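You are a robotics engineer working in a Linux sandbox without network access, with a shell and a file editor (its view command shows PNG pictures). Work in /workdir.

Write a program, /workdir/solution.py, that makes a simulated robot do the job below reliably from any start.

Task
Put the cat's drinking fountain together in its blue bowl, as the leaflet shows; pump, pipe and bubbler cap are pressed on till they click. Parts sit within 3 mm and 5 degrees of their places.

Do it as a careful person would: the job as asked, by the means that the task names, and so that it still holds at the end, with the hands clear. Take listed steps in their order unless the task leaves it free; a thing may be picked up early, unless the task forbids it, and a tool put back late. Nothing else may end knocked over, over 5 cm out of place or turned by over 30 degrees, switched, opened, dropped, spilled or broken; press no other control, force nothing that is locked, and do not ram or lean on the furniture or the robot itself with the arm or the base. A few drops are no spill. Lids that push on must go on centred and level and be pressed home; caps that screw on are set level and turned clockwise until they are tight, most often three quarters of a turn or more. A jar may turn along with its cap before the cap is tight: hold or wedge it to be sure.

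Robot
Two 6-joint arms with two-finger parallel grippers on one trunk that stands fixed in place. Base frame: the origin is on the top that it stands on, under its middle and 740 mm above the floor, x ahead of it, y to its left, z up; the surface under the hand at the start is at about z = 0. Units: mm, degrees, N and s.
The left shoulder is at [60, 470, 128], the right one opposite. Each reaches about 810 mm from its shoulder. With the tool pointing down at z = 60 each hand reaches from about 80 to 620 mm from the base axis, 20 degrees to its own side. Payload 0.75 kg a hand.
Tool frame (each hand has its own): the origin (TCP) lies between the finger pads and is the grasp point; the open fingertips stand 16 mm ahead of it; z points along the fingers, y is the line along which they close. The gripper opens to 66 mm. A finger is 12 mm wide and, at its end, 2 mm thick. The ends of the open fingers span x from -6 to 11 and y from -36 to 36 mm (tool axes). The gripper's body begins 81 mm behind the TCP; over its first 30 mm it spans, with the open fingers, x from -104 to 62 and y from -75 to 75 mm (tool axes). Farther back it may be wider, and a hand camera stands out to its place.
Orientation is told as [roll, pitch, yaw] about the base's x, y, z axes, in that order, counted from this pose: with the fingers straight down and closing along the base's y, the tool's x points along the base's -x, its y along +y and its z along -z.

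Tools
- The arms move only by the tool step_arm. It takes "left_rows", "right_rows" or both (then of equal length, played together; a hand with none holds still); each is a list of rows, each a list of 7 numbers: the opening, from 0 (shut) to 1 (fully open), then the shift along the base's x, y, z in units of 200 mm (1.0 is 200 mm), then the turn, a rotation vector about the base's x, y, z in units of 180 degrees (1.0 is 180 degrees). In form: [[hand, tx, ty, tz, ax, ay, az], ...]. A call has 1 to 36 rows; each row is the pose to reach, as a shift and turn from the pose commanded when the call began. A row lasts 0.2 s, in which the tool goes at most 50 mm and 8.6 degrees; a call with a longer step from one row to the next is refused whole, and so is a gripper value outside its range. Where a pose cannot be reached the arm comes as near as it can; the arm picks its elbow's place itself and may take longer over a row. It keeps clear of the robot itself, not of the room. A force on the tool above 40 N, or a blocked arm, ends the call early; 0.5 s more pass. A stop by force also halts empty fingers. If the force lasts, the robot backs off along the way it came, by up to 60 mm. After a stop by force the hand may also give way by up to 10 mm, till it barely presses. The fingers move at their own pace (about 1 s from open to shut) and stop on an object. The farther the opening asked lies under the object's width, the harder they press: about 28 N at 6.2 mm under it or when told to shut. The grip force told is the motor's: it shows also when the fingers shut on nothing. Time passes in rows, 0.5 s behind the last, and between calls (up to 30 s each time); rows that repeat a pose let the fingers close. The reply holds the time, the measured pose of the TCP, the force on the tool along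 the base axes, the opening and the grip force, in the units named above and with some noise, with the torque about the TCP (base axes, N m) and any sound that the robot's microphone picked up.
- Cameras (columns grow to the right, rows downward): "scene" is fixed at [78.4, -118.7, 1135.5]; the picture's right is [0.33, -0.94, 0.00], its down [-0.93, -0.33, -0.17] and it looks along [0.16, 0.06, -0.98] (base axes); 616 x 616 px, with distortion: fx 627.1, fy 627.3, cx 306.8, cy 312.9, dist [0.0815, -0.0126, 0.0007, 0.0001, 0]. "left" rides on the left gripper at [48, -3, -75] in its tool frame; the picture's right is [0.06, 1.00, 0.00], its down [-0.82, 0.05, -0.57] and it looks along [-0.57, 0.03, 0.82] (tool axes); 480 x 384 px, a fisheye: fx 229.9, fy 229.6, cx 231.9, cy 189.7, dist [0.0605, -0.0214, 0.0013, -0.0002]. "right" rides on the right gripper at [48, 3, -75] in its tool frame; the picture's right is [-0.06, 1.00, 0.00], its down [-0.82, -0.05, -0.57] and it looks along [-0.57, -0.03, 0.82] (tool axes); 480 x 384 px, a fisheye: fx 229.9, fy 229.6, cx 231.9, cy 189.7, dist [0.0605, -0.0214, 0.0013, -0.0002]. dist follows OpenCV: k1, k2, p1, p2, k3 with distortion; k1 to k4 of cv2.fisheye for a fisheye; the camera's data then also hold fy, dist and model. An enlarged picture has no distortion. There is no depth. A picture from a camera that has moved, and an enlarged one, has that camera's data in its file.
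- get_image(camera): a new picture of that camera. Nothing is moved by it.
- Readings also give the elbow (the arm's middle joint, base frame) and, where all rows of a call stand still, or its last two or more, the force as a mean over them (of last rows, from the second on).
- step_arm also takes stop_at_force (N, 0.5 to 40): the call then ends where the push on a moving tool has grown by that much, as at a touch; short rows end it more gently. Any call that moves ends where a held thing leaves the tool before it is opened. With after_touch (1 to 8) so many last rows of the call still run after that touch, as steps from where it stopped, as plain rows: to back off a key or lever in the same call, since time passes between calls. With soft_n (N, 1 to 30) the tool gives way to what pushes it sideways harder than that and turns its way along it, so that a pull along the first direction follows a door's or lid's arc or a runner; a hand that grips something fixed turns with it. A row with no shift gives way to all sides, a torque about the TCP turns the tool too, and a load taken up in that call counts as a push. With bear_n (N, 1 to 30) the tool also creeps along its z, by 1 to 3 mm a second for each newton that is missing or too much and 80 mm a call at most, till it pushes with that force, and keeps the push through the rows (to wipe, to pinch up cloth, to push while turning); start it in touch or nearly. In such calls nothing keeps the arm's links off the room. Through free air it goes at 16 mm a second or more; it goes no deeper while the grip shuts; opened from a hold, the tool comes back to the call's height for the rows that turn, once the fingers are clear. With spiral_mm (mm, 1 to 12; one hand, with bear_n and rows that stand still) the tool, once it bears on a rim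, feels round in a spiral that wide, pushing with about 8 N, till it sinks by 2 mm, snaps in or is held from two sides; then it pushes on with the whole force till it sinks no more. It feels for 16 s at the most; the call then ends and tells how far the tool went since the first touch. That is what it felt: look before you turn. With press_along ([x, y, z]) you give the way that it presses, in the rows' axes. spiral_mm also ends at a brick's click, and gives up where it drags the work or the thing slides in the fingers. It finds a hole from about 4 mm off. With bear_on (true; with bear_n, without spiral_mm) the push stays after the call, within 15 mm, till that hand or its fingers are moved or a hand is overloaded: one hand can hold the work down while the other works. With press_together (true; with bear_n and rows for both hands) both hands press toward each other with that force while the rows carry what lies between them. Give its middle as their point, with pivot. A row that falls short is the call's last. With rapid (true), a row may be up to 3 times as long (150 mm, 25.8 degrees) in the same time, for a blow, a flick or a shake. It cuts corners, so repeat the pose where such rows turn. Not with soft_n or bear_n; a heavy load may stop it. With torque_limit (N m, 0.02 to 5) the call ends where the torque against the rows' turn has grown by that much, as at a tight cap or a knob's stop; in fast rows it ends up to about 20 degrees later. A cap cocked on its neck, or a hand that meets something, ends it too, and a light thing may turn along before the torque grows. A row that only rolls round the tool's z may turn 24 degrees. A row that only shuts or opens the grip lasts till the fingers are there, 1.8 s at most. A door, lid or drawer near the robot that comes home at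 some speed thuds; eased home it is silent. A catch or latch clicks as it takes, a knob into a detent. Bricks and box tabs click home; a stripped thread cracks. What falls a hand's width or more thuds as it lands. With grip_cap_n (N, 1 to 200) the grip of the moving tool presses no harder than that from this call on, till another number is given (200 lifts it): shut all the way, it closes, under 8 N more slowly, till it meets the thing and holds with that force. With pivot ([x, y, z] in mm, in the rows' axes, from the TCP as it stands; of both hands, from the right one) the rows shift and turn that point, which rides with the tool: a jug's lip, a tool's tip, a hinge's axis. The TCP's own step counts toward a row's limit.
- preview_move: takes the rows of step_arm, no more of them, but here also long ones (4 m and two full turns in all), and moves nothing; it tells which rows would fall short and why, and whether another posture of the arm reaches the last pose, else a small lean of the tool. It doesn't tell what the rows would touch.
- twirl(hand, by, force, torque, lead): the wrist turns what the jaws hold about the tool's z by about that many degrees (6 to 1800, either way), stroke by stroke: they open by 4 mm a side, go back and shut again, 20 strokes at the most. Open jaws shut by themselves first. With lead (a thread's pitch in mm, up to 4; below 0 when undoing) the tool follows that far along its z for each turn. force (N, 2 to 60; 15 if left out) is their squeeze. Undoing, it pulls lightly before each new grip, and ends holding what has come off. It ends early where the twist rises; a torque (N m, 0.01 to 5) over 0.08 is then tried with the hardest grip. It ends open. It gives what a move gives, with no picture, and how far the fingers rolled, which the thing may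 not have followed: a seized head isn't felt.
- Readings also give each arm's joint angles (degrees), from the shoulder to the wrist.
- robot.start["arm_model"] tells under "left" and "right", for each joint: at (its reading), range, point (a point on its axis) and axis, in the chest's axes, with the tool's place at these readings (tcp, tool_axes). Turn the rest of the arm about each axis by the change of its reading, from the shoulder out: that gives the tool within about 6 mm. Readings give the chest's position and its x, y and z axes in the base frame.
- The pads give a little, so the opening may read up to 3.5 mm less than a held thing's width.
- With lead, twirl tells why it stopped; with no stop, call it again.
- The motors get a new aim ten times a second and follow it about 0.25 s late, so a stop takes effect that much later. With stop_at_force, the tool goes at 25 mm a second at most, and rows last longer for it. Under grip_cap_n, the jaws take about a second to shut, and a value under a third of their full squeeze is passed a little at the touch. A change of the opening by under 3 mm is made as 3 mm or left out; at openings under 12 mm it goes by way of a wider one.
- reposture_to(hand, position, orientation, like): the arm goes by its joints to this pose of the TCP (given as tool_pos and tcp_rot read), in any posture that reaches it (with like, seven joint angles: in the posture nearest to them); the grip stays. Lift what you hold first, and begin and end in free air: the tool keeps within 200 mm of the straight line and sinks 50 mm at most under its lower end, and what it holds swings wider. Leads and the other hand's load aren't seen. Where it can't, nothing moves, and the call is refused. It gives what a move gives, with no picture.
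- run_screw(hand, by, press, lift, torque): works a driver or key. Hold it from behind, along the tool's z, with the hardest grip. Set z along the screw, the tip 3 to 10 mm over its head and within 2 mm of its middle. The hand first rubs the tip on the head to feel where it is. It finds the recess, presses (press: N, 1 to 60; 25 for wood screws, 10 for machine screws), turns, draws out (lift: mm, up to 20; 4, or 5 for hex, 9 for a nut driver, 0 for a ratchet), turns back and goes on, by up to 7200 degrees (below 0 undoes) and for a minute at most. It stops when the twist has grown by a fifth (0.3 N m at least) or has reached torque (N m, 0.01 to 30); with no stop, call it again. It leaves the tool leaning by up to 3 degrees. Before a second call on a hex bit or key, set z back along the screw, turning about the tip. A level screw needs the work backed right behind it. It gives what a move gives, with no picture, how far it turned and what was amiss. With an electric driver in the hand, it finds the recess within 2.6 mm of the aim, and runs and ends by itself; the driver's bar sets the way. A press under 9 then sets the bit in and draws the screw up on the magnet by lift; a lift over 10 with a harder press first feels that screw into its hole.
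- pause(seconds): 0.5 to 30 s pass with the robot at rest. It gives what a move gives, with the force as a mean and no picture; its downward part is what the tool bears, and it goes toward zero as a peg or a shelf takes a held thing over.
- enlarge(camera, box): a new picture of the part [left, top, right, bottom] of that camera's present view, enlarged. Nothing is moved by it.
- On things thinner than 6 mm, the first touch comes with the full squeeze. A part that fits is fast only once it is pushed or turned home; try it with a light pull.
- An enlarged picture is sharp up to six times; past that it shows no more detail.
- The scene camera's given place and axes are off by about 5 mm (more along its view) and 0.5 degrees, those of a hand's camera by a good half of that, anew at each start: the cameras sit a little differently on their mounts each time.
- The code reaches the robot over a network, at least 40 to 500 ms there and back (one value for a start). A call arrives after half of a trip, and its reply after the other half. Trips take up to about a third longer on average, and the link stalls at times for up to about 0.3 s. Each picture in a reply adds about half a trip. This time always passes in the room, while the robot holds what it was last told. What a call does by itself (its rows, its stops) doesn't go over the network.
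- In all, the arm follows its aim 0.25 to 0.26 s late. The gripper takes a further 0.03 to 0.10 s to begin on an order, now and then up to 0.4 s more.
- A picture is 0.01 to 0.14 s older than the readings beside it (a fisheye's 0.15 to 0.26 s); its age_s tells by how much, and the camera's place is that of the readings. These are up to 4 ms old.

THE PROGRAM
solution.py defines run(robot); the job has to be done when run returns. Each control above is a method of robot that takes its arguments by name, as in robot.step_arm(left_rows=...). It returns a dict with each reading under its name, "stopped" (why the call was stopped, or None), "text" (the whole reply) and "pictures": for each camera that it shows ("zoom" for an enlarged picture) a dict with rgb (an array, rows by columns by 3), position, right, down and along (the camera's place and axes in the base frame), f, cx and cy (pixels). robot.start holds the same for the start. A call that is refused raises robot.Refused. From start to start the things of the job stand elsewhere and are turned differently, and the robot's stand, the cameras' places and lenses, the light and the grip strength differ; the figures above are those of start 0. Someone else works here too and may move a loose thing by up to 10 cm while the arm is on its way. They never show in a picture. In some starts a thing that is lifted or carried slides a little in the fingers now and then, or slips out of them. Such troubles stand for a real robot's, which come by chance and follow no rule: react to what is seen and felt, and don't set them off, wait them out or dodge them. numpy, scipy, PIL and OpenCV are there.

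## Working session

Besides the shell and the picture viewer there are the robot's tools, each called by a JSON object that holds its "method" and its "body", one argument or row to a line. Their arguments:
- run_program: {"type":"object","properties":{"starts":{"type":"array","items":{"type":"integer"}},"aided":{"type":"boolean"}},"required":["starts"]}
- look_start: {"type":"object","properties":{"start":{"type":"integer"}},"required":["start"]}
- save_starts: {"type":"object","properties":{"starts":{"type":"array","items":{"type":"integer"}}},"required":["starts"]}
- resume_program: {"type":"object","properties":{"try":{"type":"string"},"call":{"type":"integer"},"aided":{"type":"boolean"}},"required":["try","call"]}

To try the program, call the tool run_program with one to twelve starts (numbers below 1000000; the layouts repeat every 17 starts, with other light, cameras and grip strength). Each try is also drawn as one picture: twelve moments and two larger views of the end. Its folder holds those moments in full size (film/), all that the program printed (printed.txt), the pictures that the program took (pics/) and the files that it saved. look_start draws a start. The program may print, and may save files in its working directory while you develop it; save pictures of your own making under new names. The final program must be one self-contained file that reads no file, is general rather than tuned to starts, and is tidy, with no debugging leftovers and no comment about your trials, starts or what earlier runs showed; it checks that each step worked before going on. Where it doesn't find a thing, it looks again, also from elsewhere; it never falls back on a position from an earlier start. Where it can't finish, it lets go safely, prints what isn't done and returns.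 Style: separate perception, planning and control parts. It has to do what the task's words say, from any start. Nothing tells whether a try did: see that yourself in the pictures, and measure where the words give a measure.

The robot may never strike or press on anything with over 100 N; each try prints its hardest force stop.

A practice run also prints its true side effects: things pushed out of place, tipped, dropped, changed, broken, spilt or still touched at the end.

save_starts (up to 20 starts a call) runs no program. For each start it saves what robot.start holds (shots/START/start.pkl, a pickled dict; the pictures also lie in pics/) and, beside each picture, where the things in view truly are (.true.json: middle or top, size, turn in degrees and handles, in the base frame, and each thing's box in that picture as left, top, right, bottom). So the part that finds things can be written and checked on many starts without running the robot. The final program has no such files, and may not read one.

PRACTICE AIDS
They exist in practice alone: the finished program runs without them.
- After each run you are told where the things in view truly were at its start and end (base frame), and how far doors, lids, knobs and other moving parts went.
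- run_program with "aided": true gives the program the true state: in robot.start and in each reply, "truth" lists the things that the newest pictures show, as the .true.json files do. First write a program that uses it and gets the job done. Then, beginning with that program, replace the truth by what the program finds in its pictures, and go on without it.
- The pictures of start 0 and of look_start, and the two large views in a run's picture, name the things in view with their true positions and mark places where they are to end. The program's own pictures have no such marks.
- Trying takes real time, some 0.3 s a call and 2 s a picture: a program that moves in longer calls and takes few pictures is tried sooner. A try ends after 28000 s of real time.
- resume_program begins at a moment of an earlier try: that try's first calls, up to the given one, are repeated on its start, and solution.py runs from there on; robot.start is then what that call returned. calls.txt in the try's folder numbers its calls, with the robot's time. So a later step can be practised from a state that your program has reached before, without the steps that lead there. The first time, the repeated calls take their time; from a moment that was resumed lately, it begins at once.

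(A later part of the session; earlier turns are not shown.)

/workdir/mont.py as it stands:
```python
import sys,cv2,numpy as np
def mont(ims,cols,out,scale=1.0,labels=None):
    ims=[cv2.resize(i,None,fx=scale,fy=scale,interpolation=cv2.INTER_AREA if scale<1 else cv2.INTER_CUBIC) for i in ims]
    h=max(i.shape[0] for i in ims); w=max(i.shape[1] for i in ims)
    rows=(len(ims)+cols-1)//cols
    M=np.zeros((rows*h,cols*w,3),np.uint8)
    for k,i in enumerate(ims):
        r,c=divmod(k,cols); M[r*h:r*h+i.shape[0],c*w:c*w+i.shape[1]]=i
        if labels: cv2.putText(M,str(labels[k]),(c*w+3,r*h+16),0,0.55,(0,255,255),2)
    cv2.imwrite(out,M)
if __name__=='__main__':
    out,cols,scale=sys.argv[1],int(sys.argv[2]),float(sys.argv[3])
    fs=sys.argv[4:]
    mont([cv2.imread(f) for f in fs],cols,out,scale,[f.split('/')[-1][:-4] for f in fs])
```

View /workdir/tmp/a.png

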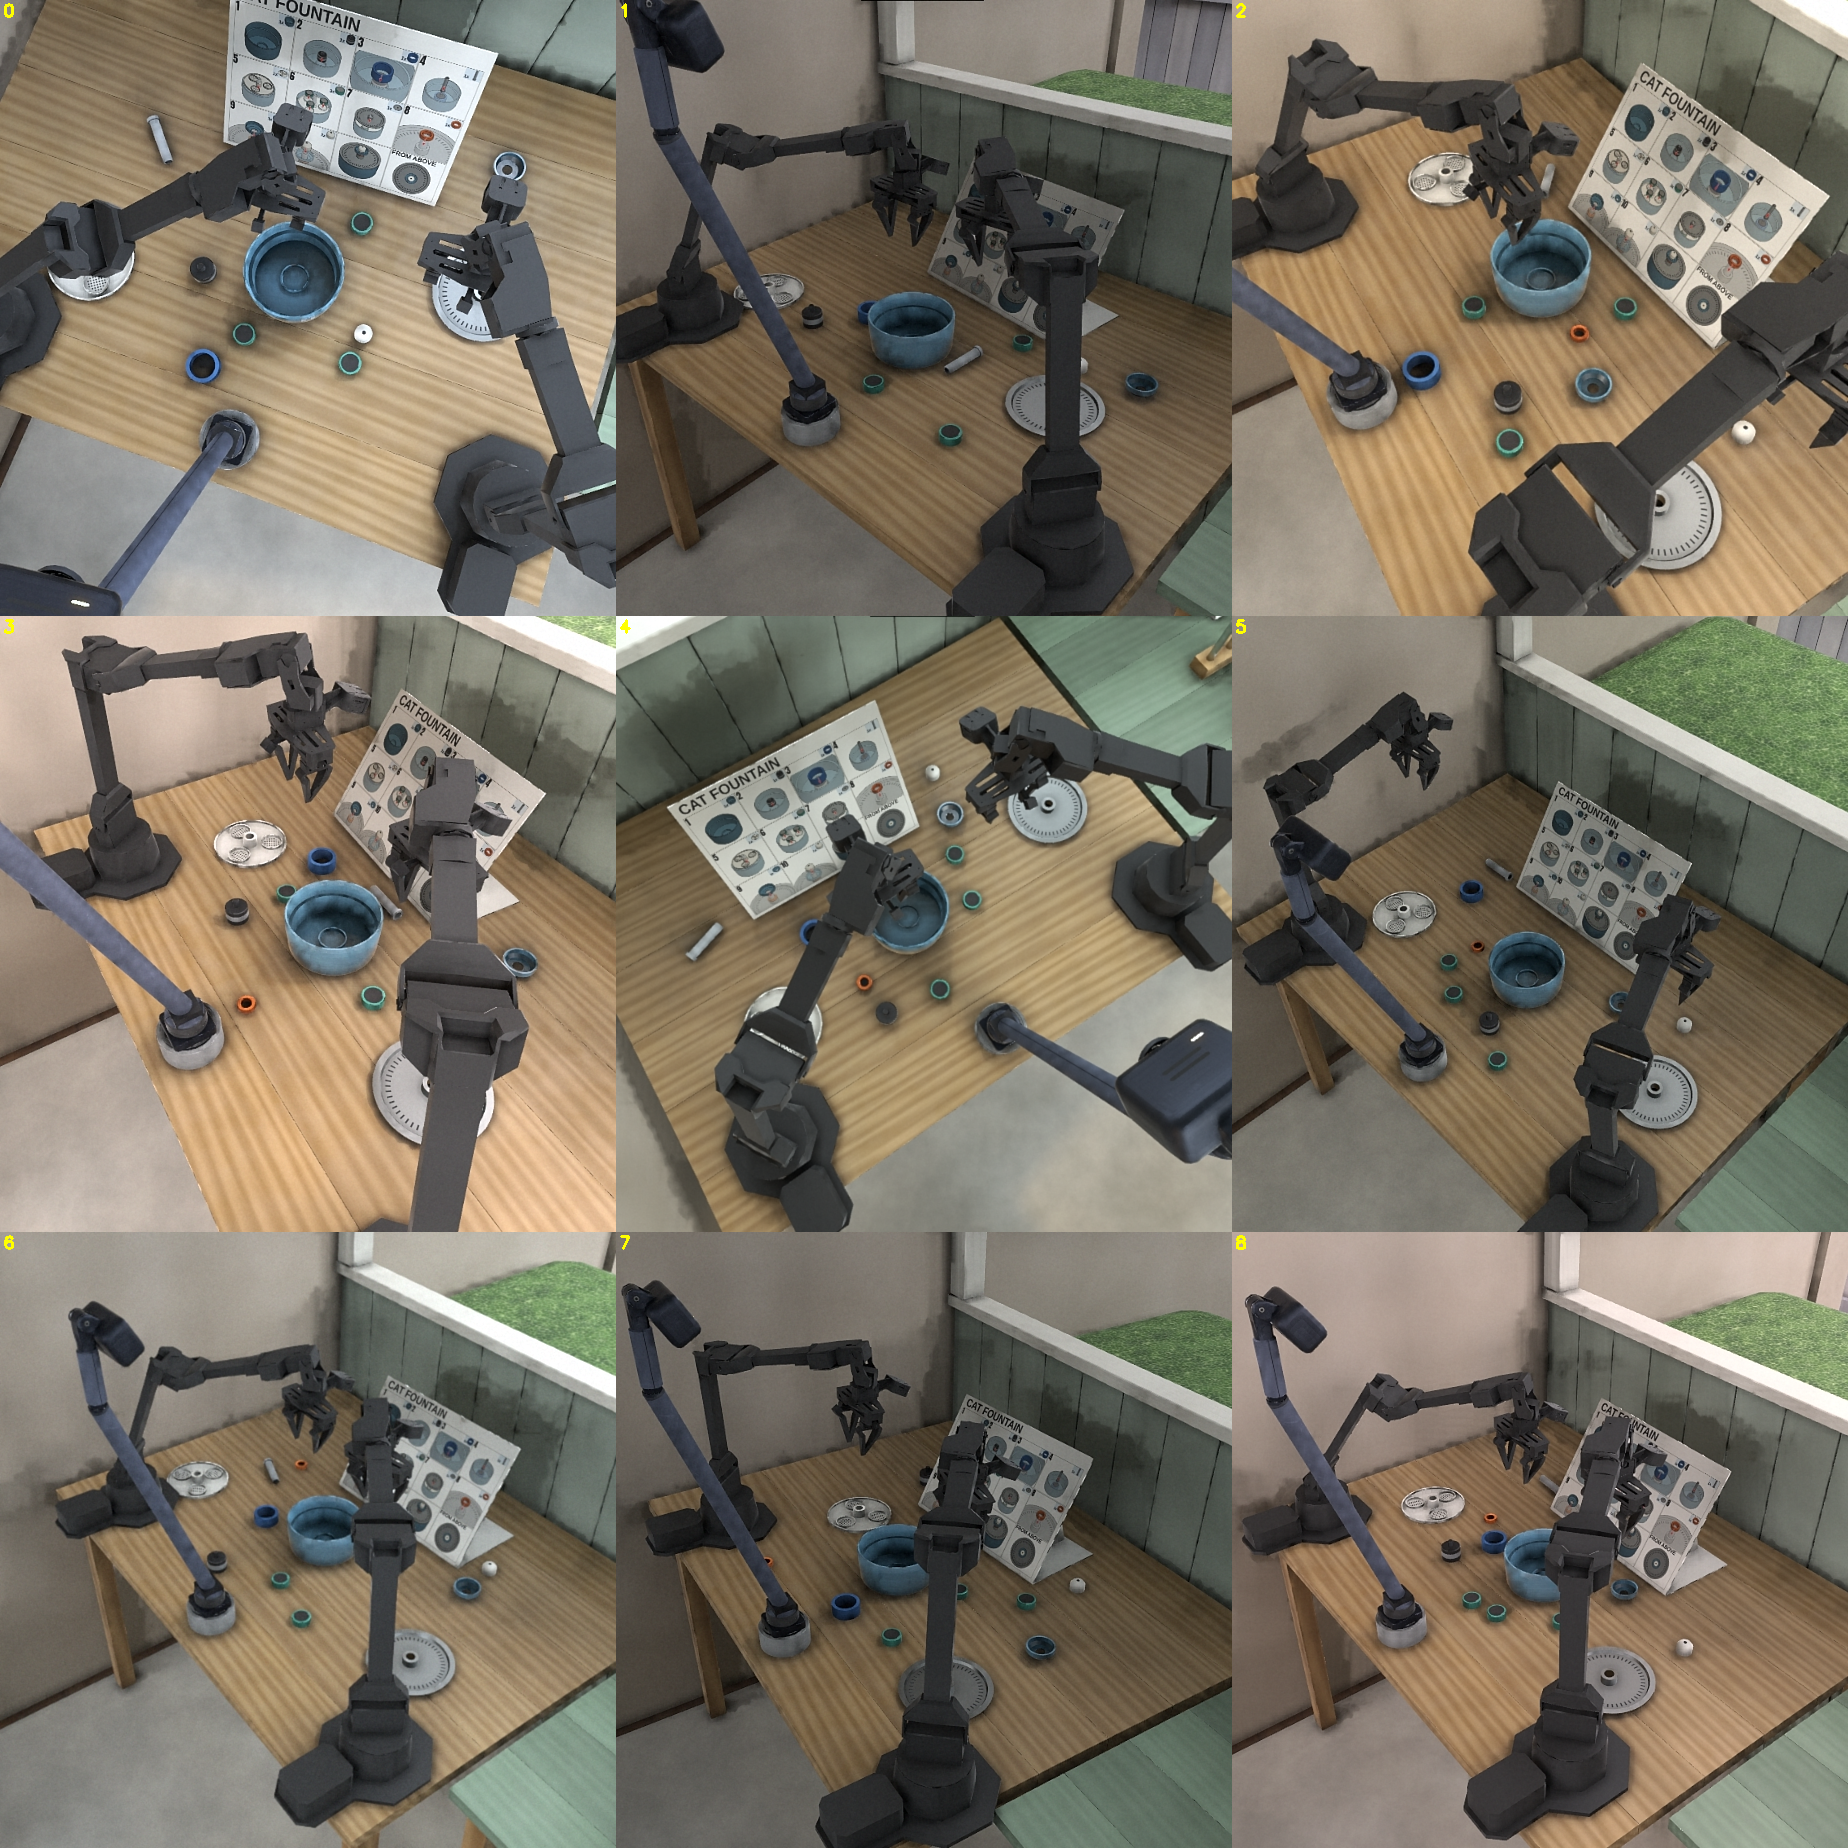

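View /workdir/tmp/b.png

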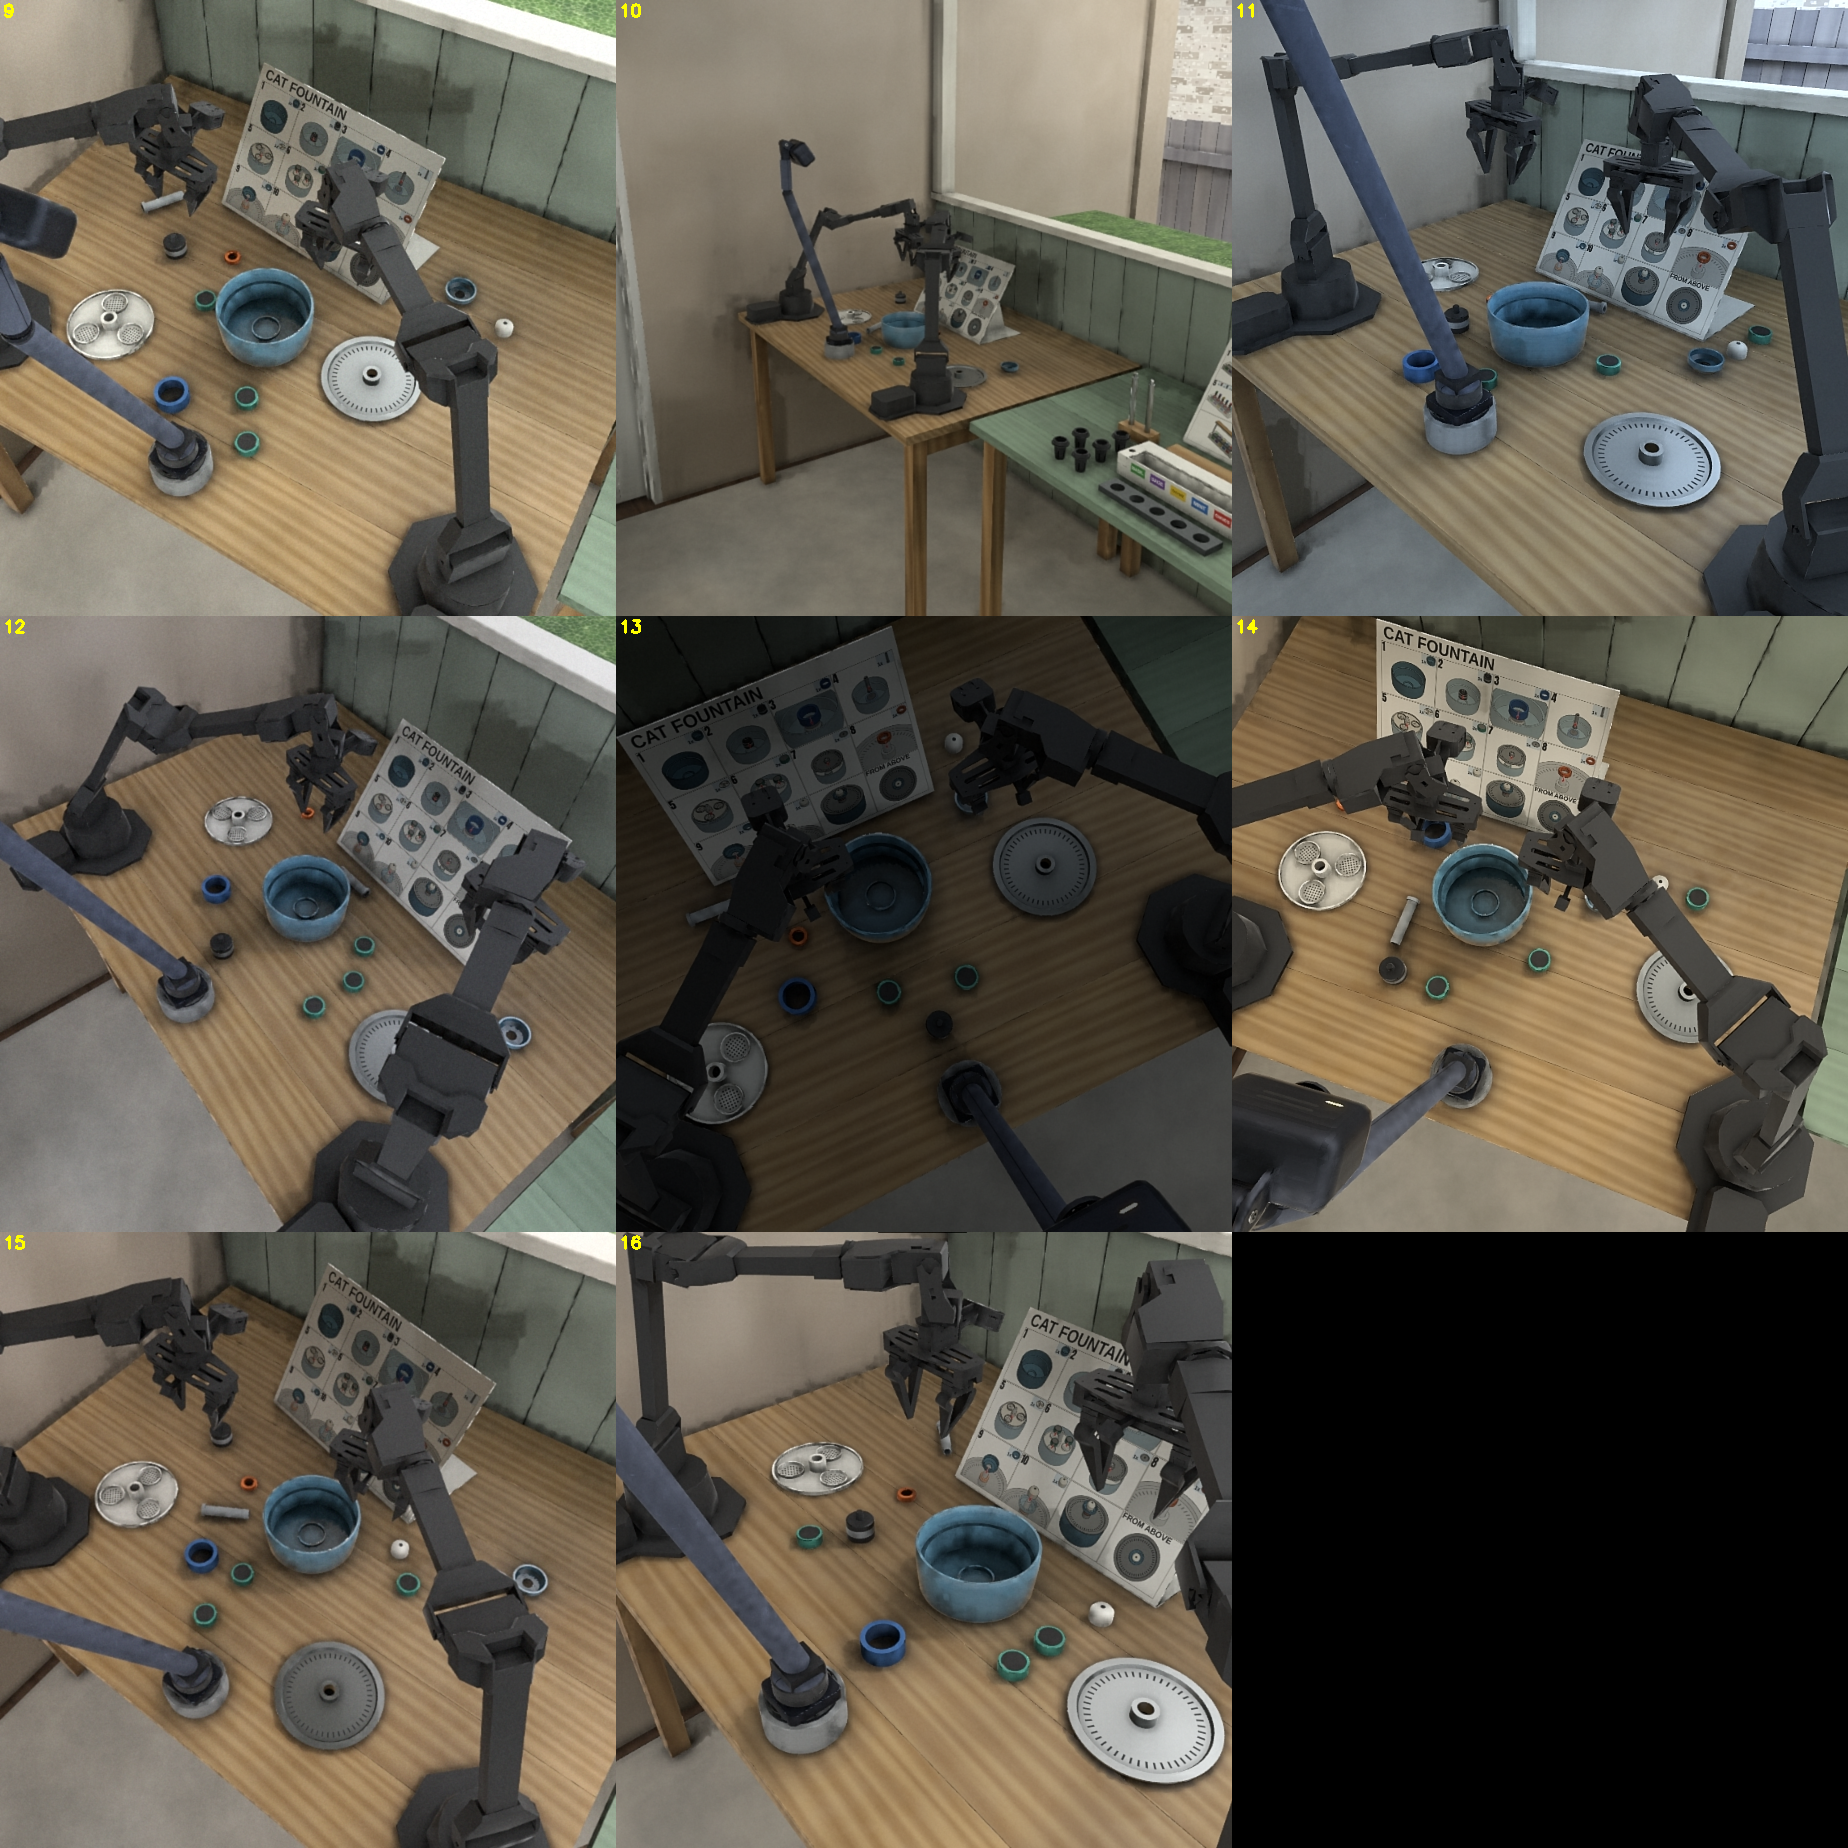

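```bash
cd /workdir; python3 - <<'E'
import json
for s in range(17):
    t=json.load(open(f'shots/{s}/pics/000_scene.true.json'))['things']
    names={}
    for c in ('scene','left','right'):
        for th in json.load(open(f'shots/{s}/pics/000_{c}.true.json'))['things']:
            names[(th['name'],tuple(th['centre']))]=th
    print(s,' '.join(f"{k[0].split()[-1]}({k[1][0]:.0f},{k[1][1]:.0f}"+(f",y{v['yaw']:.0f},t{v['tilt']}" if k[0] in('riser pipe','leaflet') else '')+")" for k,v in sorted(names.items())))
E
cat > solution.py <<'E'
import numpy as np, cv2
def run(robot):
    T=robot.start['truth']
    print(T)
    for th in T['scene'] if isinstance(T,dict) and 'scene' in T else (T['things'] if isinstance(T,dict) else T):
        print(th)
    def z(box,name):
        r=robot.enlarge(camera='scene',box=box)
        p=r['pictures']['zoom']
        print(name,{k:(v if k!='rgb' else v.shape) for k,v in p.items()})
        cv2.imwrite(name+'.png',p['rgb'][...,::-1])
    z([330,55,600,350],'leaf')
    z([370,60,490,180],'leaf1')
    z([470,130,590,250],'leaf2')
    z([335,140,455,260],'leaf3')
    z([425,215,555,345],'leaf4')
    z([250,210,370,330],'bowl')
    z([160,130,260,230],'tray')
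    z([165,340,300,475],'pump')
    z([310,290,420,410],'cup')
E
```

```text
0 cap(255,-160) dish(399,-339) pod(182,43) pod(196,-155) pod(450,-90) tray(221,360) sleeve(103,91) bowl(309,-8) leaflet(618,4,y-88,t0) pipe(477,323,y-141,t92) ring(415,176) cup(641,-314) pump(266,154)
1 cap(463,-257) dish(332,-289) pod(141,-203) pod(151,-1) pod(452,-130) tray(235,433) sleeve(320,181) bowl(300,40) leaflet(617,4,y-97,t0) pipe(322,-79,y175,t92) ring(444,87) cup(482,-378) pump(219,257)
2 cap(471,-360) dish(290,-381) pod(158,-190) pod(235,72) pod(459,-72) tray(350,409) sleeve(99,-3) bowl(369,63) leaflet(623,-2,y-87,t0) pipe(522,288,y48,t92) ring(363,-72) cup(322,-175) pump(193,-124)
3 cap(444,-242) dish(275,-265) pod(295,-87) pod(297,212) pod(387,-99) tray(311,397) sleeve(408,255) bowl(309,61) leaflet(604,174,y-95,t0) pipe(451,89,y87,t92) ring(106,16) cup(558,-161) pump(186,211)
4 cap(567,-205) dish(353,-378) pod(134,58) pod(260,-109) pod(369,-136) tray(248,369) sleeve(378,217) bowl(305,30) leaflet(573,100,y-91,t0) pipe(492,419,y-69,t92) ring(234,183) cup(454,-180) pump(151,177)
5 cap(475,-336) dish(297,-399) pod(112,-115) pod(163,92) pod(218,175) tray(245,382) sleeve(414,317) bowl(315,6) pipe(524,334,y90,t92) ring(303,167) cup(418,-201) pump(162,-32)
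6 cap(586,-241) dish(257,-345) pod(149,-120) pod(182,5) pod(397,-99) tray(233,459) sleeve(284,214) bowl(344,57) leaflet(622,20,y-88,t0) pipe(406,368,y-110,t92) ring(490,354) cup(495,-263) pump(95,134)
7 cap(614,-168) dish(199,-285) pod(183,-110) pod(380,-52) pod(485,-156) tray(347,346) sleeve(147,22) bowl(305,80) leaflet(613,112,y-84,t0) pipe(440,99,y93,t92) ring(68,269) cup(415,-294) pump(580,401)
8 cap(422,-392) dish(245,-364) pod(164,-12) pod(182,-79) pod(275,-183) tray(299,363) sleeve(322,129) bowl(337,-42) leaflet(614,-40,y-92,t0) pipe(588,250,y84,t92) ring(377,224) cup(446,-188) pump(219,155)
9 cap(529,-346) dish(310,-187) pod(87,-70) pod(160,-21) pod(303,164) tray(172,287) sleeve(100,93) bowl(305,30) leaflet(597,64,y-100,t0) pipe(475,391,y-30,t92) ring(422,183) cup(564,-243) pump(381,291)
10 cap(238,-239) dish(226,-383) pod(111,-57) pod(124,-183) pod(340,131) tray(206,298) sleeve(95,78) bowl(255,-20) leaflet(543,18,y-89,t0) pipe(219,135,y27,t92) ring(382,-23) cup(395,-427) pump(463,351)
11 cap(453,-195) dish(133,-230) pod(100,58) pod(267,-61) pod(529,-201) tray(313,421) sleeve(52,156) bowl(248,80) leaflet(553,72,y-92,t0) pipe(404,101,y105,t92) ring(303,247) cup(382,-175) pump(185,223)
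12 cap(412,-327) dish(236,-328) pod(175,-163) pod(268,-166) pod(338,-117) tray(343,338) sleeve(183,185) bowl(305,30) leaflet(572,-71,y-92,t0) pipe(432,26,y89,t92) ring(487,258) cup(424,-421) pump(111,51)
13 cap(563,-251) dish(286,-290) pod(169,-81) pod(202,47) pod(481,-381) tray(207,350) sleeve(261,185) bowl(360,-11) leaflet(595,29,y-91,t0) pipe(459,255,y-93,t92) ring(357,145) cup(451,-230) pump(117,-5)
14 cap(452,-212) dish(272,-317) pod(128,99) pod(236,-52) pod(448,-286) tray(264,389) sleeve(408,223) bowl(305,80) leaflet(572,165,y-89,t0) pipe(222,205,y-179,t92) ring(407,410) cup(388,-118) pump(128,183)
15 cap(419,-126) dish(118,-179) pod(103,74) pod(204,74) pod(363,-177) tray(225,362) sleeve(188,158) bowl(347,24) leaflet(624,74,y-104,t0) pipe(291,189,y-59,t92) ring(374,200) cup(494,-345) pump(433,321)
16 cap(402,-121) dish(308,-259) pod(189,279) pod(244,-108) pod(311,-109) tray(311,438) sleeve(137,26) bowl(319,40) leaflet(574,52,y-91,t0) pipe(543,361,y-126,t92) ring(378,272) cup(497,-272) pump(258,239)
```

{"method": "run_program", "body": {
  "starts": [2],
  "aided": true
}}

```text
start 2: the program ran to its end; ended at 6 s after 9 calls; force stops 0; side effects: none; picture: runs/003_start2/film.png
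truly, at the start (base frame, mm): fountain bowl middle [369.0, 63.0, 40.0], turned -90.0 degrees; foam sleeve middle [99.0, -3.0, 13.0], turned 35.0 degrees; filter tray middle [350.0, 409.0, 12.0], turned 14.0 degrees; filter pod middle [158.0, -190.0, 9.0], turned 89.0 degrees; filter pod middle [235.0, 72.0, 9.0], turned 49.0 degrees; filter pod middle [459.0, -72.0, 9.0], turned 154.0 degrees; drinking dish middle [290.0, -381.0, 10.0], turned 159.0 degrees; seal ring middle [363.0, -72.0, 5.0], turned -180.0 degrees; spill cup middle [322.0, -175.0, 10.0], turned -167.0 degrees; water pump middle [193.0, -124.0, 24.0], turned -71.0 degrees; riser pipe middle [522.0, 288.0, 11.0], turned 48.0 degrees; bubbler cap middle [471.0, -360.0, 12.0], turned 138.0 degrees; leaflet middle [623.0, -2.0, 133.0], turned -87.0 degrees
truly, at the end (base frame, mm): fountain bowl middle [369.0, 63.0, 40.0], turned -90.0 degrees; foam sleeve middle [99.0, -3.0, 13.0], turned 35.0 degrees; filter tray middle [350.0, 409.0, 12.0], turned 14.0 degrees; filter pod middle [158.0, -190.0, 9.0], turned 89.0 degrees; filter pod middle [235.0, 72.0, 9.0], turned 49.0 degrees; filter pod middle [459.0, -72.0, 9.0], turned 154.0 degrees; drinking dish middle [290.0, -381.0, 10.0], turned 159.0 degrees; seal ring middle [363.0, -72.0, 5.0], turned -180.0 degrees; spill cup middle [322.0, -175.0, 10.0], turned -167.0 degrees; water pump middle [193.0, -124.0, 24.0], turned -71.0 degrees; riser pipe middle [522.0, 288.0, 11.0], turned 48.0 degrees; bubbler cap middle [471.0, -360.0, 12.0], turned 138.0 degrees; leaflet middle [623.0, -2.0, 133.0], turned -87.0 degrees
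name': 'leaflet', 'centre': [623.0, -2.0, 133.0], 'size': [420.0, 193.0, 265.0], 'yaw': -87.0, 'tilt': 0, 'foot_top_z': [0.0, 265.0]}
leaf {'position': array([ -37.3, -613.8,  932.5]), 'right': array([ 0.8519, -0.5237,  0.    ]), 'down': array([-0.416 , -0.6767, -0.6074]), 'along': array([ 0.3181,  0.5175, -0.7944]), 'f': 1392.3, 'cx': -20.8, 'cy': 537.8, 'age_s': 0.113, 'rgb': (616, 616, 3)}
leaf1 {'position': array([ -37.3, -613.8,  932.5]), 'right': array([ 0.8519, -0.5237,  0.    ]), 'down': array([-0.416 , -0.6767, -0.6074]), 'along': array([ 0.3181,  0.5175, -0.7944]), 'f': 3414.9, 'cx': -323.5, 'cy': 1295.5, 'age_s': 0.099, 'rgb': (616, 616, 3)}
leaf2 {'position': array([ -37.3, -613.8,  932.5]), 'right': array([ 0.8519, -0.5237,  0.    ]), 'down': array([-0.416 , -0.6767, -0.6074]), 'along': array([ 0.3181,  0.5175, -0.7944]), 'f': 3417.1, 'cx': -832.6, 'cy': 937.0, 'age_s': 0.057, 'rgb': (616, 616, 3)}
leaf3 {'position': array([ -37.3, -613.8,  932.5]), 'right': array([ 0.8519, -0.5237,  0.    ]), 'down': array([-0.416 , -0.6767, -0.6074]), 'along': array([ 0.3181,  0.5175, -0.7944]), 'f': 3401.1, 'cx': -144.6, 'cy': 886.8, 'age_s': 0.109, 'rgb': (616, 616, 3)}
leaf4 {'position': array([ -37.3, -613.8,  932.5]), 'right': array([ 0.8519, -0.5237,  0.    ]), 'down': array([-0.416 , -0.6767, -0.6074]), 'along': array([ 0.3181,  0.5175, -0.7944]), 'f': 3141.4, 'cx': -556.3, 'cy': 463.7, 'age_s': 0.105, 'rgb': (616, 616, 3)}
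bowl {'position': array([ -37.3, -613.8,  932.5]), 'right': array([ 0.8519, -0.5237,  0.    ]), 'down': array([-0.416 , -0.6767, -0.6074]), 'along': array([ 0.3181,  0.5175, -0.7944]), 'f': 3389.7, 'cx': 291.6, 'cy': 527.6, 'age_s': 0.054, 'rgb': (616, 616, 3)}
tray {'position': array([ -37.3, -613.8,  932.5]), 'right': array([ 0.8519, -0.5237,  0.    ]), 'down': array([-0.416 , -0.6767, -0.6074]), 'along': array([ 0.3181,  0.5175, -0.7944]), 'f': 4084.6, 'cx': 903.8, 'cy': 1125.5, 'age_s': 0.086, 'rgb': (616, 616, 3)}
pump {'position': array([ -37.3, -613.8,  932.5]), 'right': array([ 0.8519, -0.5237,  0.    ]), 'down': array([-0.416 , -0.6767, -0.6074]), 'along': array([ 0.3181,  0.5175, -0.7944]), 'f': 3023.1, 'cx': 646.8, 'cy': -123.0, 'age_s': 0.081, 'rgb': (616, 616, 3)}
cup {'position': array([ -37.3, -613.8,  932.5]), 'right': array([ 0.8519, -0.5237,  0.    ]), 'down': array([-0.416 , -0.6767, -0.6074]), 'along': array([ 0.3181,  0.5175, -0.7944]), 'f': 3394.3, 'cx': 9.2, 'cy': 117.6, 'age_s': 0.113, 'rgb': (616, 616, 3)}
```

```bash
cd /workdir; ls runs/003_start2 runs/003_start2/*/; head -c 1500 runs/003_start2/printed.txt; cd runs/003_start2; python3 ../../mont.py ../../tmp/a.png 2 1.3 leaf1.png leaf2.png leaf3.png leaf4.png; python3 ../../mont.py ../../tmp/b.png 2 1.2 bowl.png tray.png pump.png cup.png
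```

```text
runs/003_start2:
bowl.png
calls.txt
cup.png
film
film.png
leaf.png
leaf1.png
leaf2.png
leaf3.png
leaf4.png
pics
printed.txt
pump.png
solution.py
tray.png

runs/003_start2/film/:
00_0s.png
01_0s.png
02_0s.png
03_5s.png
04_5s.png
05_5s.png
06_5s.png
07_5s.png
08_5s.png
09_6s.png
10_6s.png
11_6s.png

runs/003_start2/pics/:
000_left.json
000_left.png
000_right.json
000_right.png
000_scene.json
000_scene.png
001_zoom.json
001_zoom.png
002_zoom.json
002_zoom.png
003_zoom.json
003_zoom.png
004_zoom.json
004_zoom.png
005_zoom.json
005_zoom.png
006_zoom.json
006_zoom.png
007_zoom.json
007_zoom.png
008_zoom.json
008_zoom.png
010_zoom.json
010_zoom.png
[{'name': 'fountain bowl', 'centre': [369.0, 63.0, 40.0], 'size': [176.0, 176.0, 80.0], 'yaw': -90.0, 'tilt': 0, 'foot_top_z': [0.0, 80.0]}, {'name': 'foam sleeve', 'centre': [99.0, -3.0, 13.0], 'size': [59.0, 59.0, 26.0], 'yaw': 35.0, 'tilt': 0, 'foot_top_z': [0.0, 26.0]}, {'name': 'filter tray', 'centre': [350.0, 409.0, 12.0], 'size': [159.0, 159.0, 24.0], 'yaw': 14.0, 'tilt': 0, 'foot_top_z': [0.0, 24.0]}, {'name': 'filter pod', 'centre': [158.0, -190.0, 9.0], 'size': [40.0, 40.0, 17.0], 'yaw': 89.0, 'tilt': 0, 'foot_top_z': [0.0, 17.0]}, {'name': 'filter pod', 'centre': [235.0, 72.0, 9.0], 'size': [40.0, 40.0, 17.0], 'yaw': 49.0, 'tilt': 0, 'foot_top_z': [0.0, 17.0]}, {'name': 'filter pod', 'centre': [459.0, -72.0, 9.0], 'size': [40.0, 40.0, 17.0], 'yaw': 154.0, 'tilt': 0, 'foot_top_z': [0.0, 17.0]}, {'name': 'drinking dish', 'centre': [290.0, -381.0, 10.0], 'size': [178.0, 178.0, 20.0], 'yaw': 159.0, 'tilt': 0, 'foot_top_z': [0.0, 20.0]}, {'name': 'seal ring', 'centre': [363.0, -72.0, 5.0], 'size': [32.0, 32.0, 10.0], 'yaw': -180.0, 'tilt': 0, 'foot_top_z': [0.0, 10.0]}, {'name': 'spill cup', 'centre': [322.0, -175.0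, 10.0], 'size': [58.0, 57.0, 20.0], 'yaw': -167.0, 'tilt': 0, 'foot_top_z': [0.0, 20.0]}, {'name': 'water pump', 'centre': [193.0, -124.0, 24.0], 'size': [44.0, 44.0, 48.0], 'yaw': -71.0, 'tilt': 0, 'foot_top_z': [0.0, 48.0]}, {'name': 'riser pipe', 'centre': [522.0, 288.0, 11.0], 'size': [24.0, 24.0, 90.0], 'yaw': 48.0, 'tilt': 92, 'foot_top_z': [-3.0, 24.0
```

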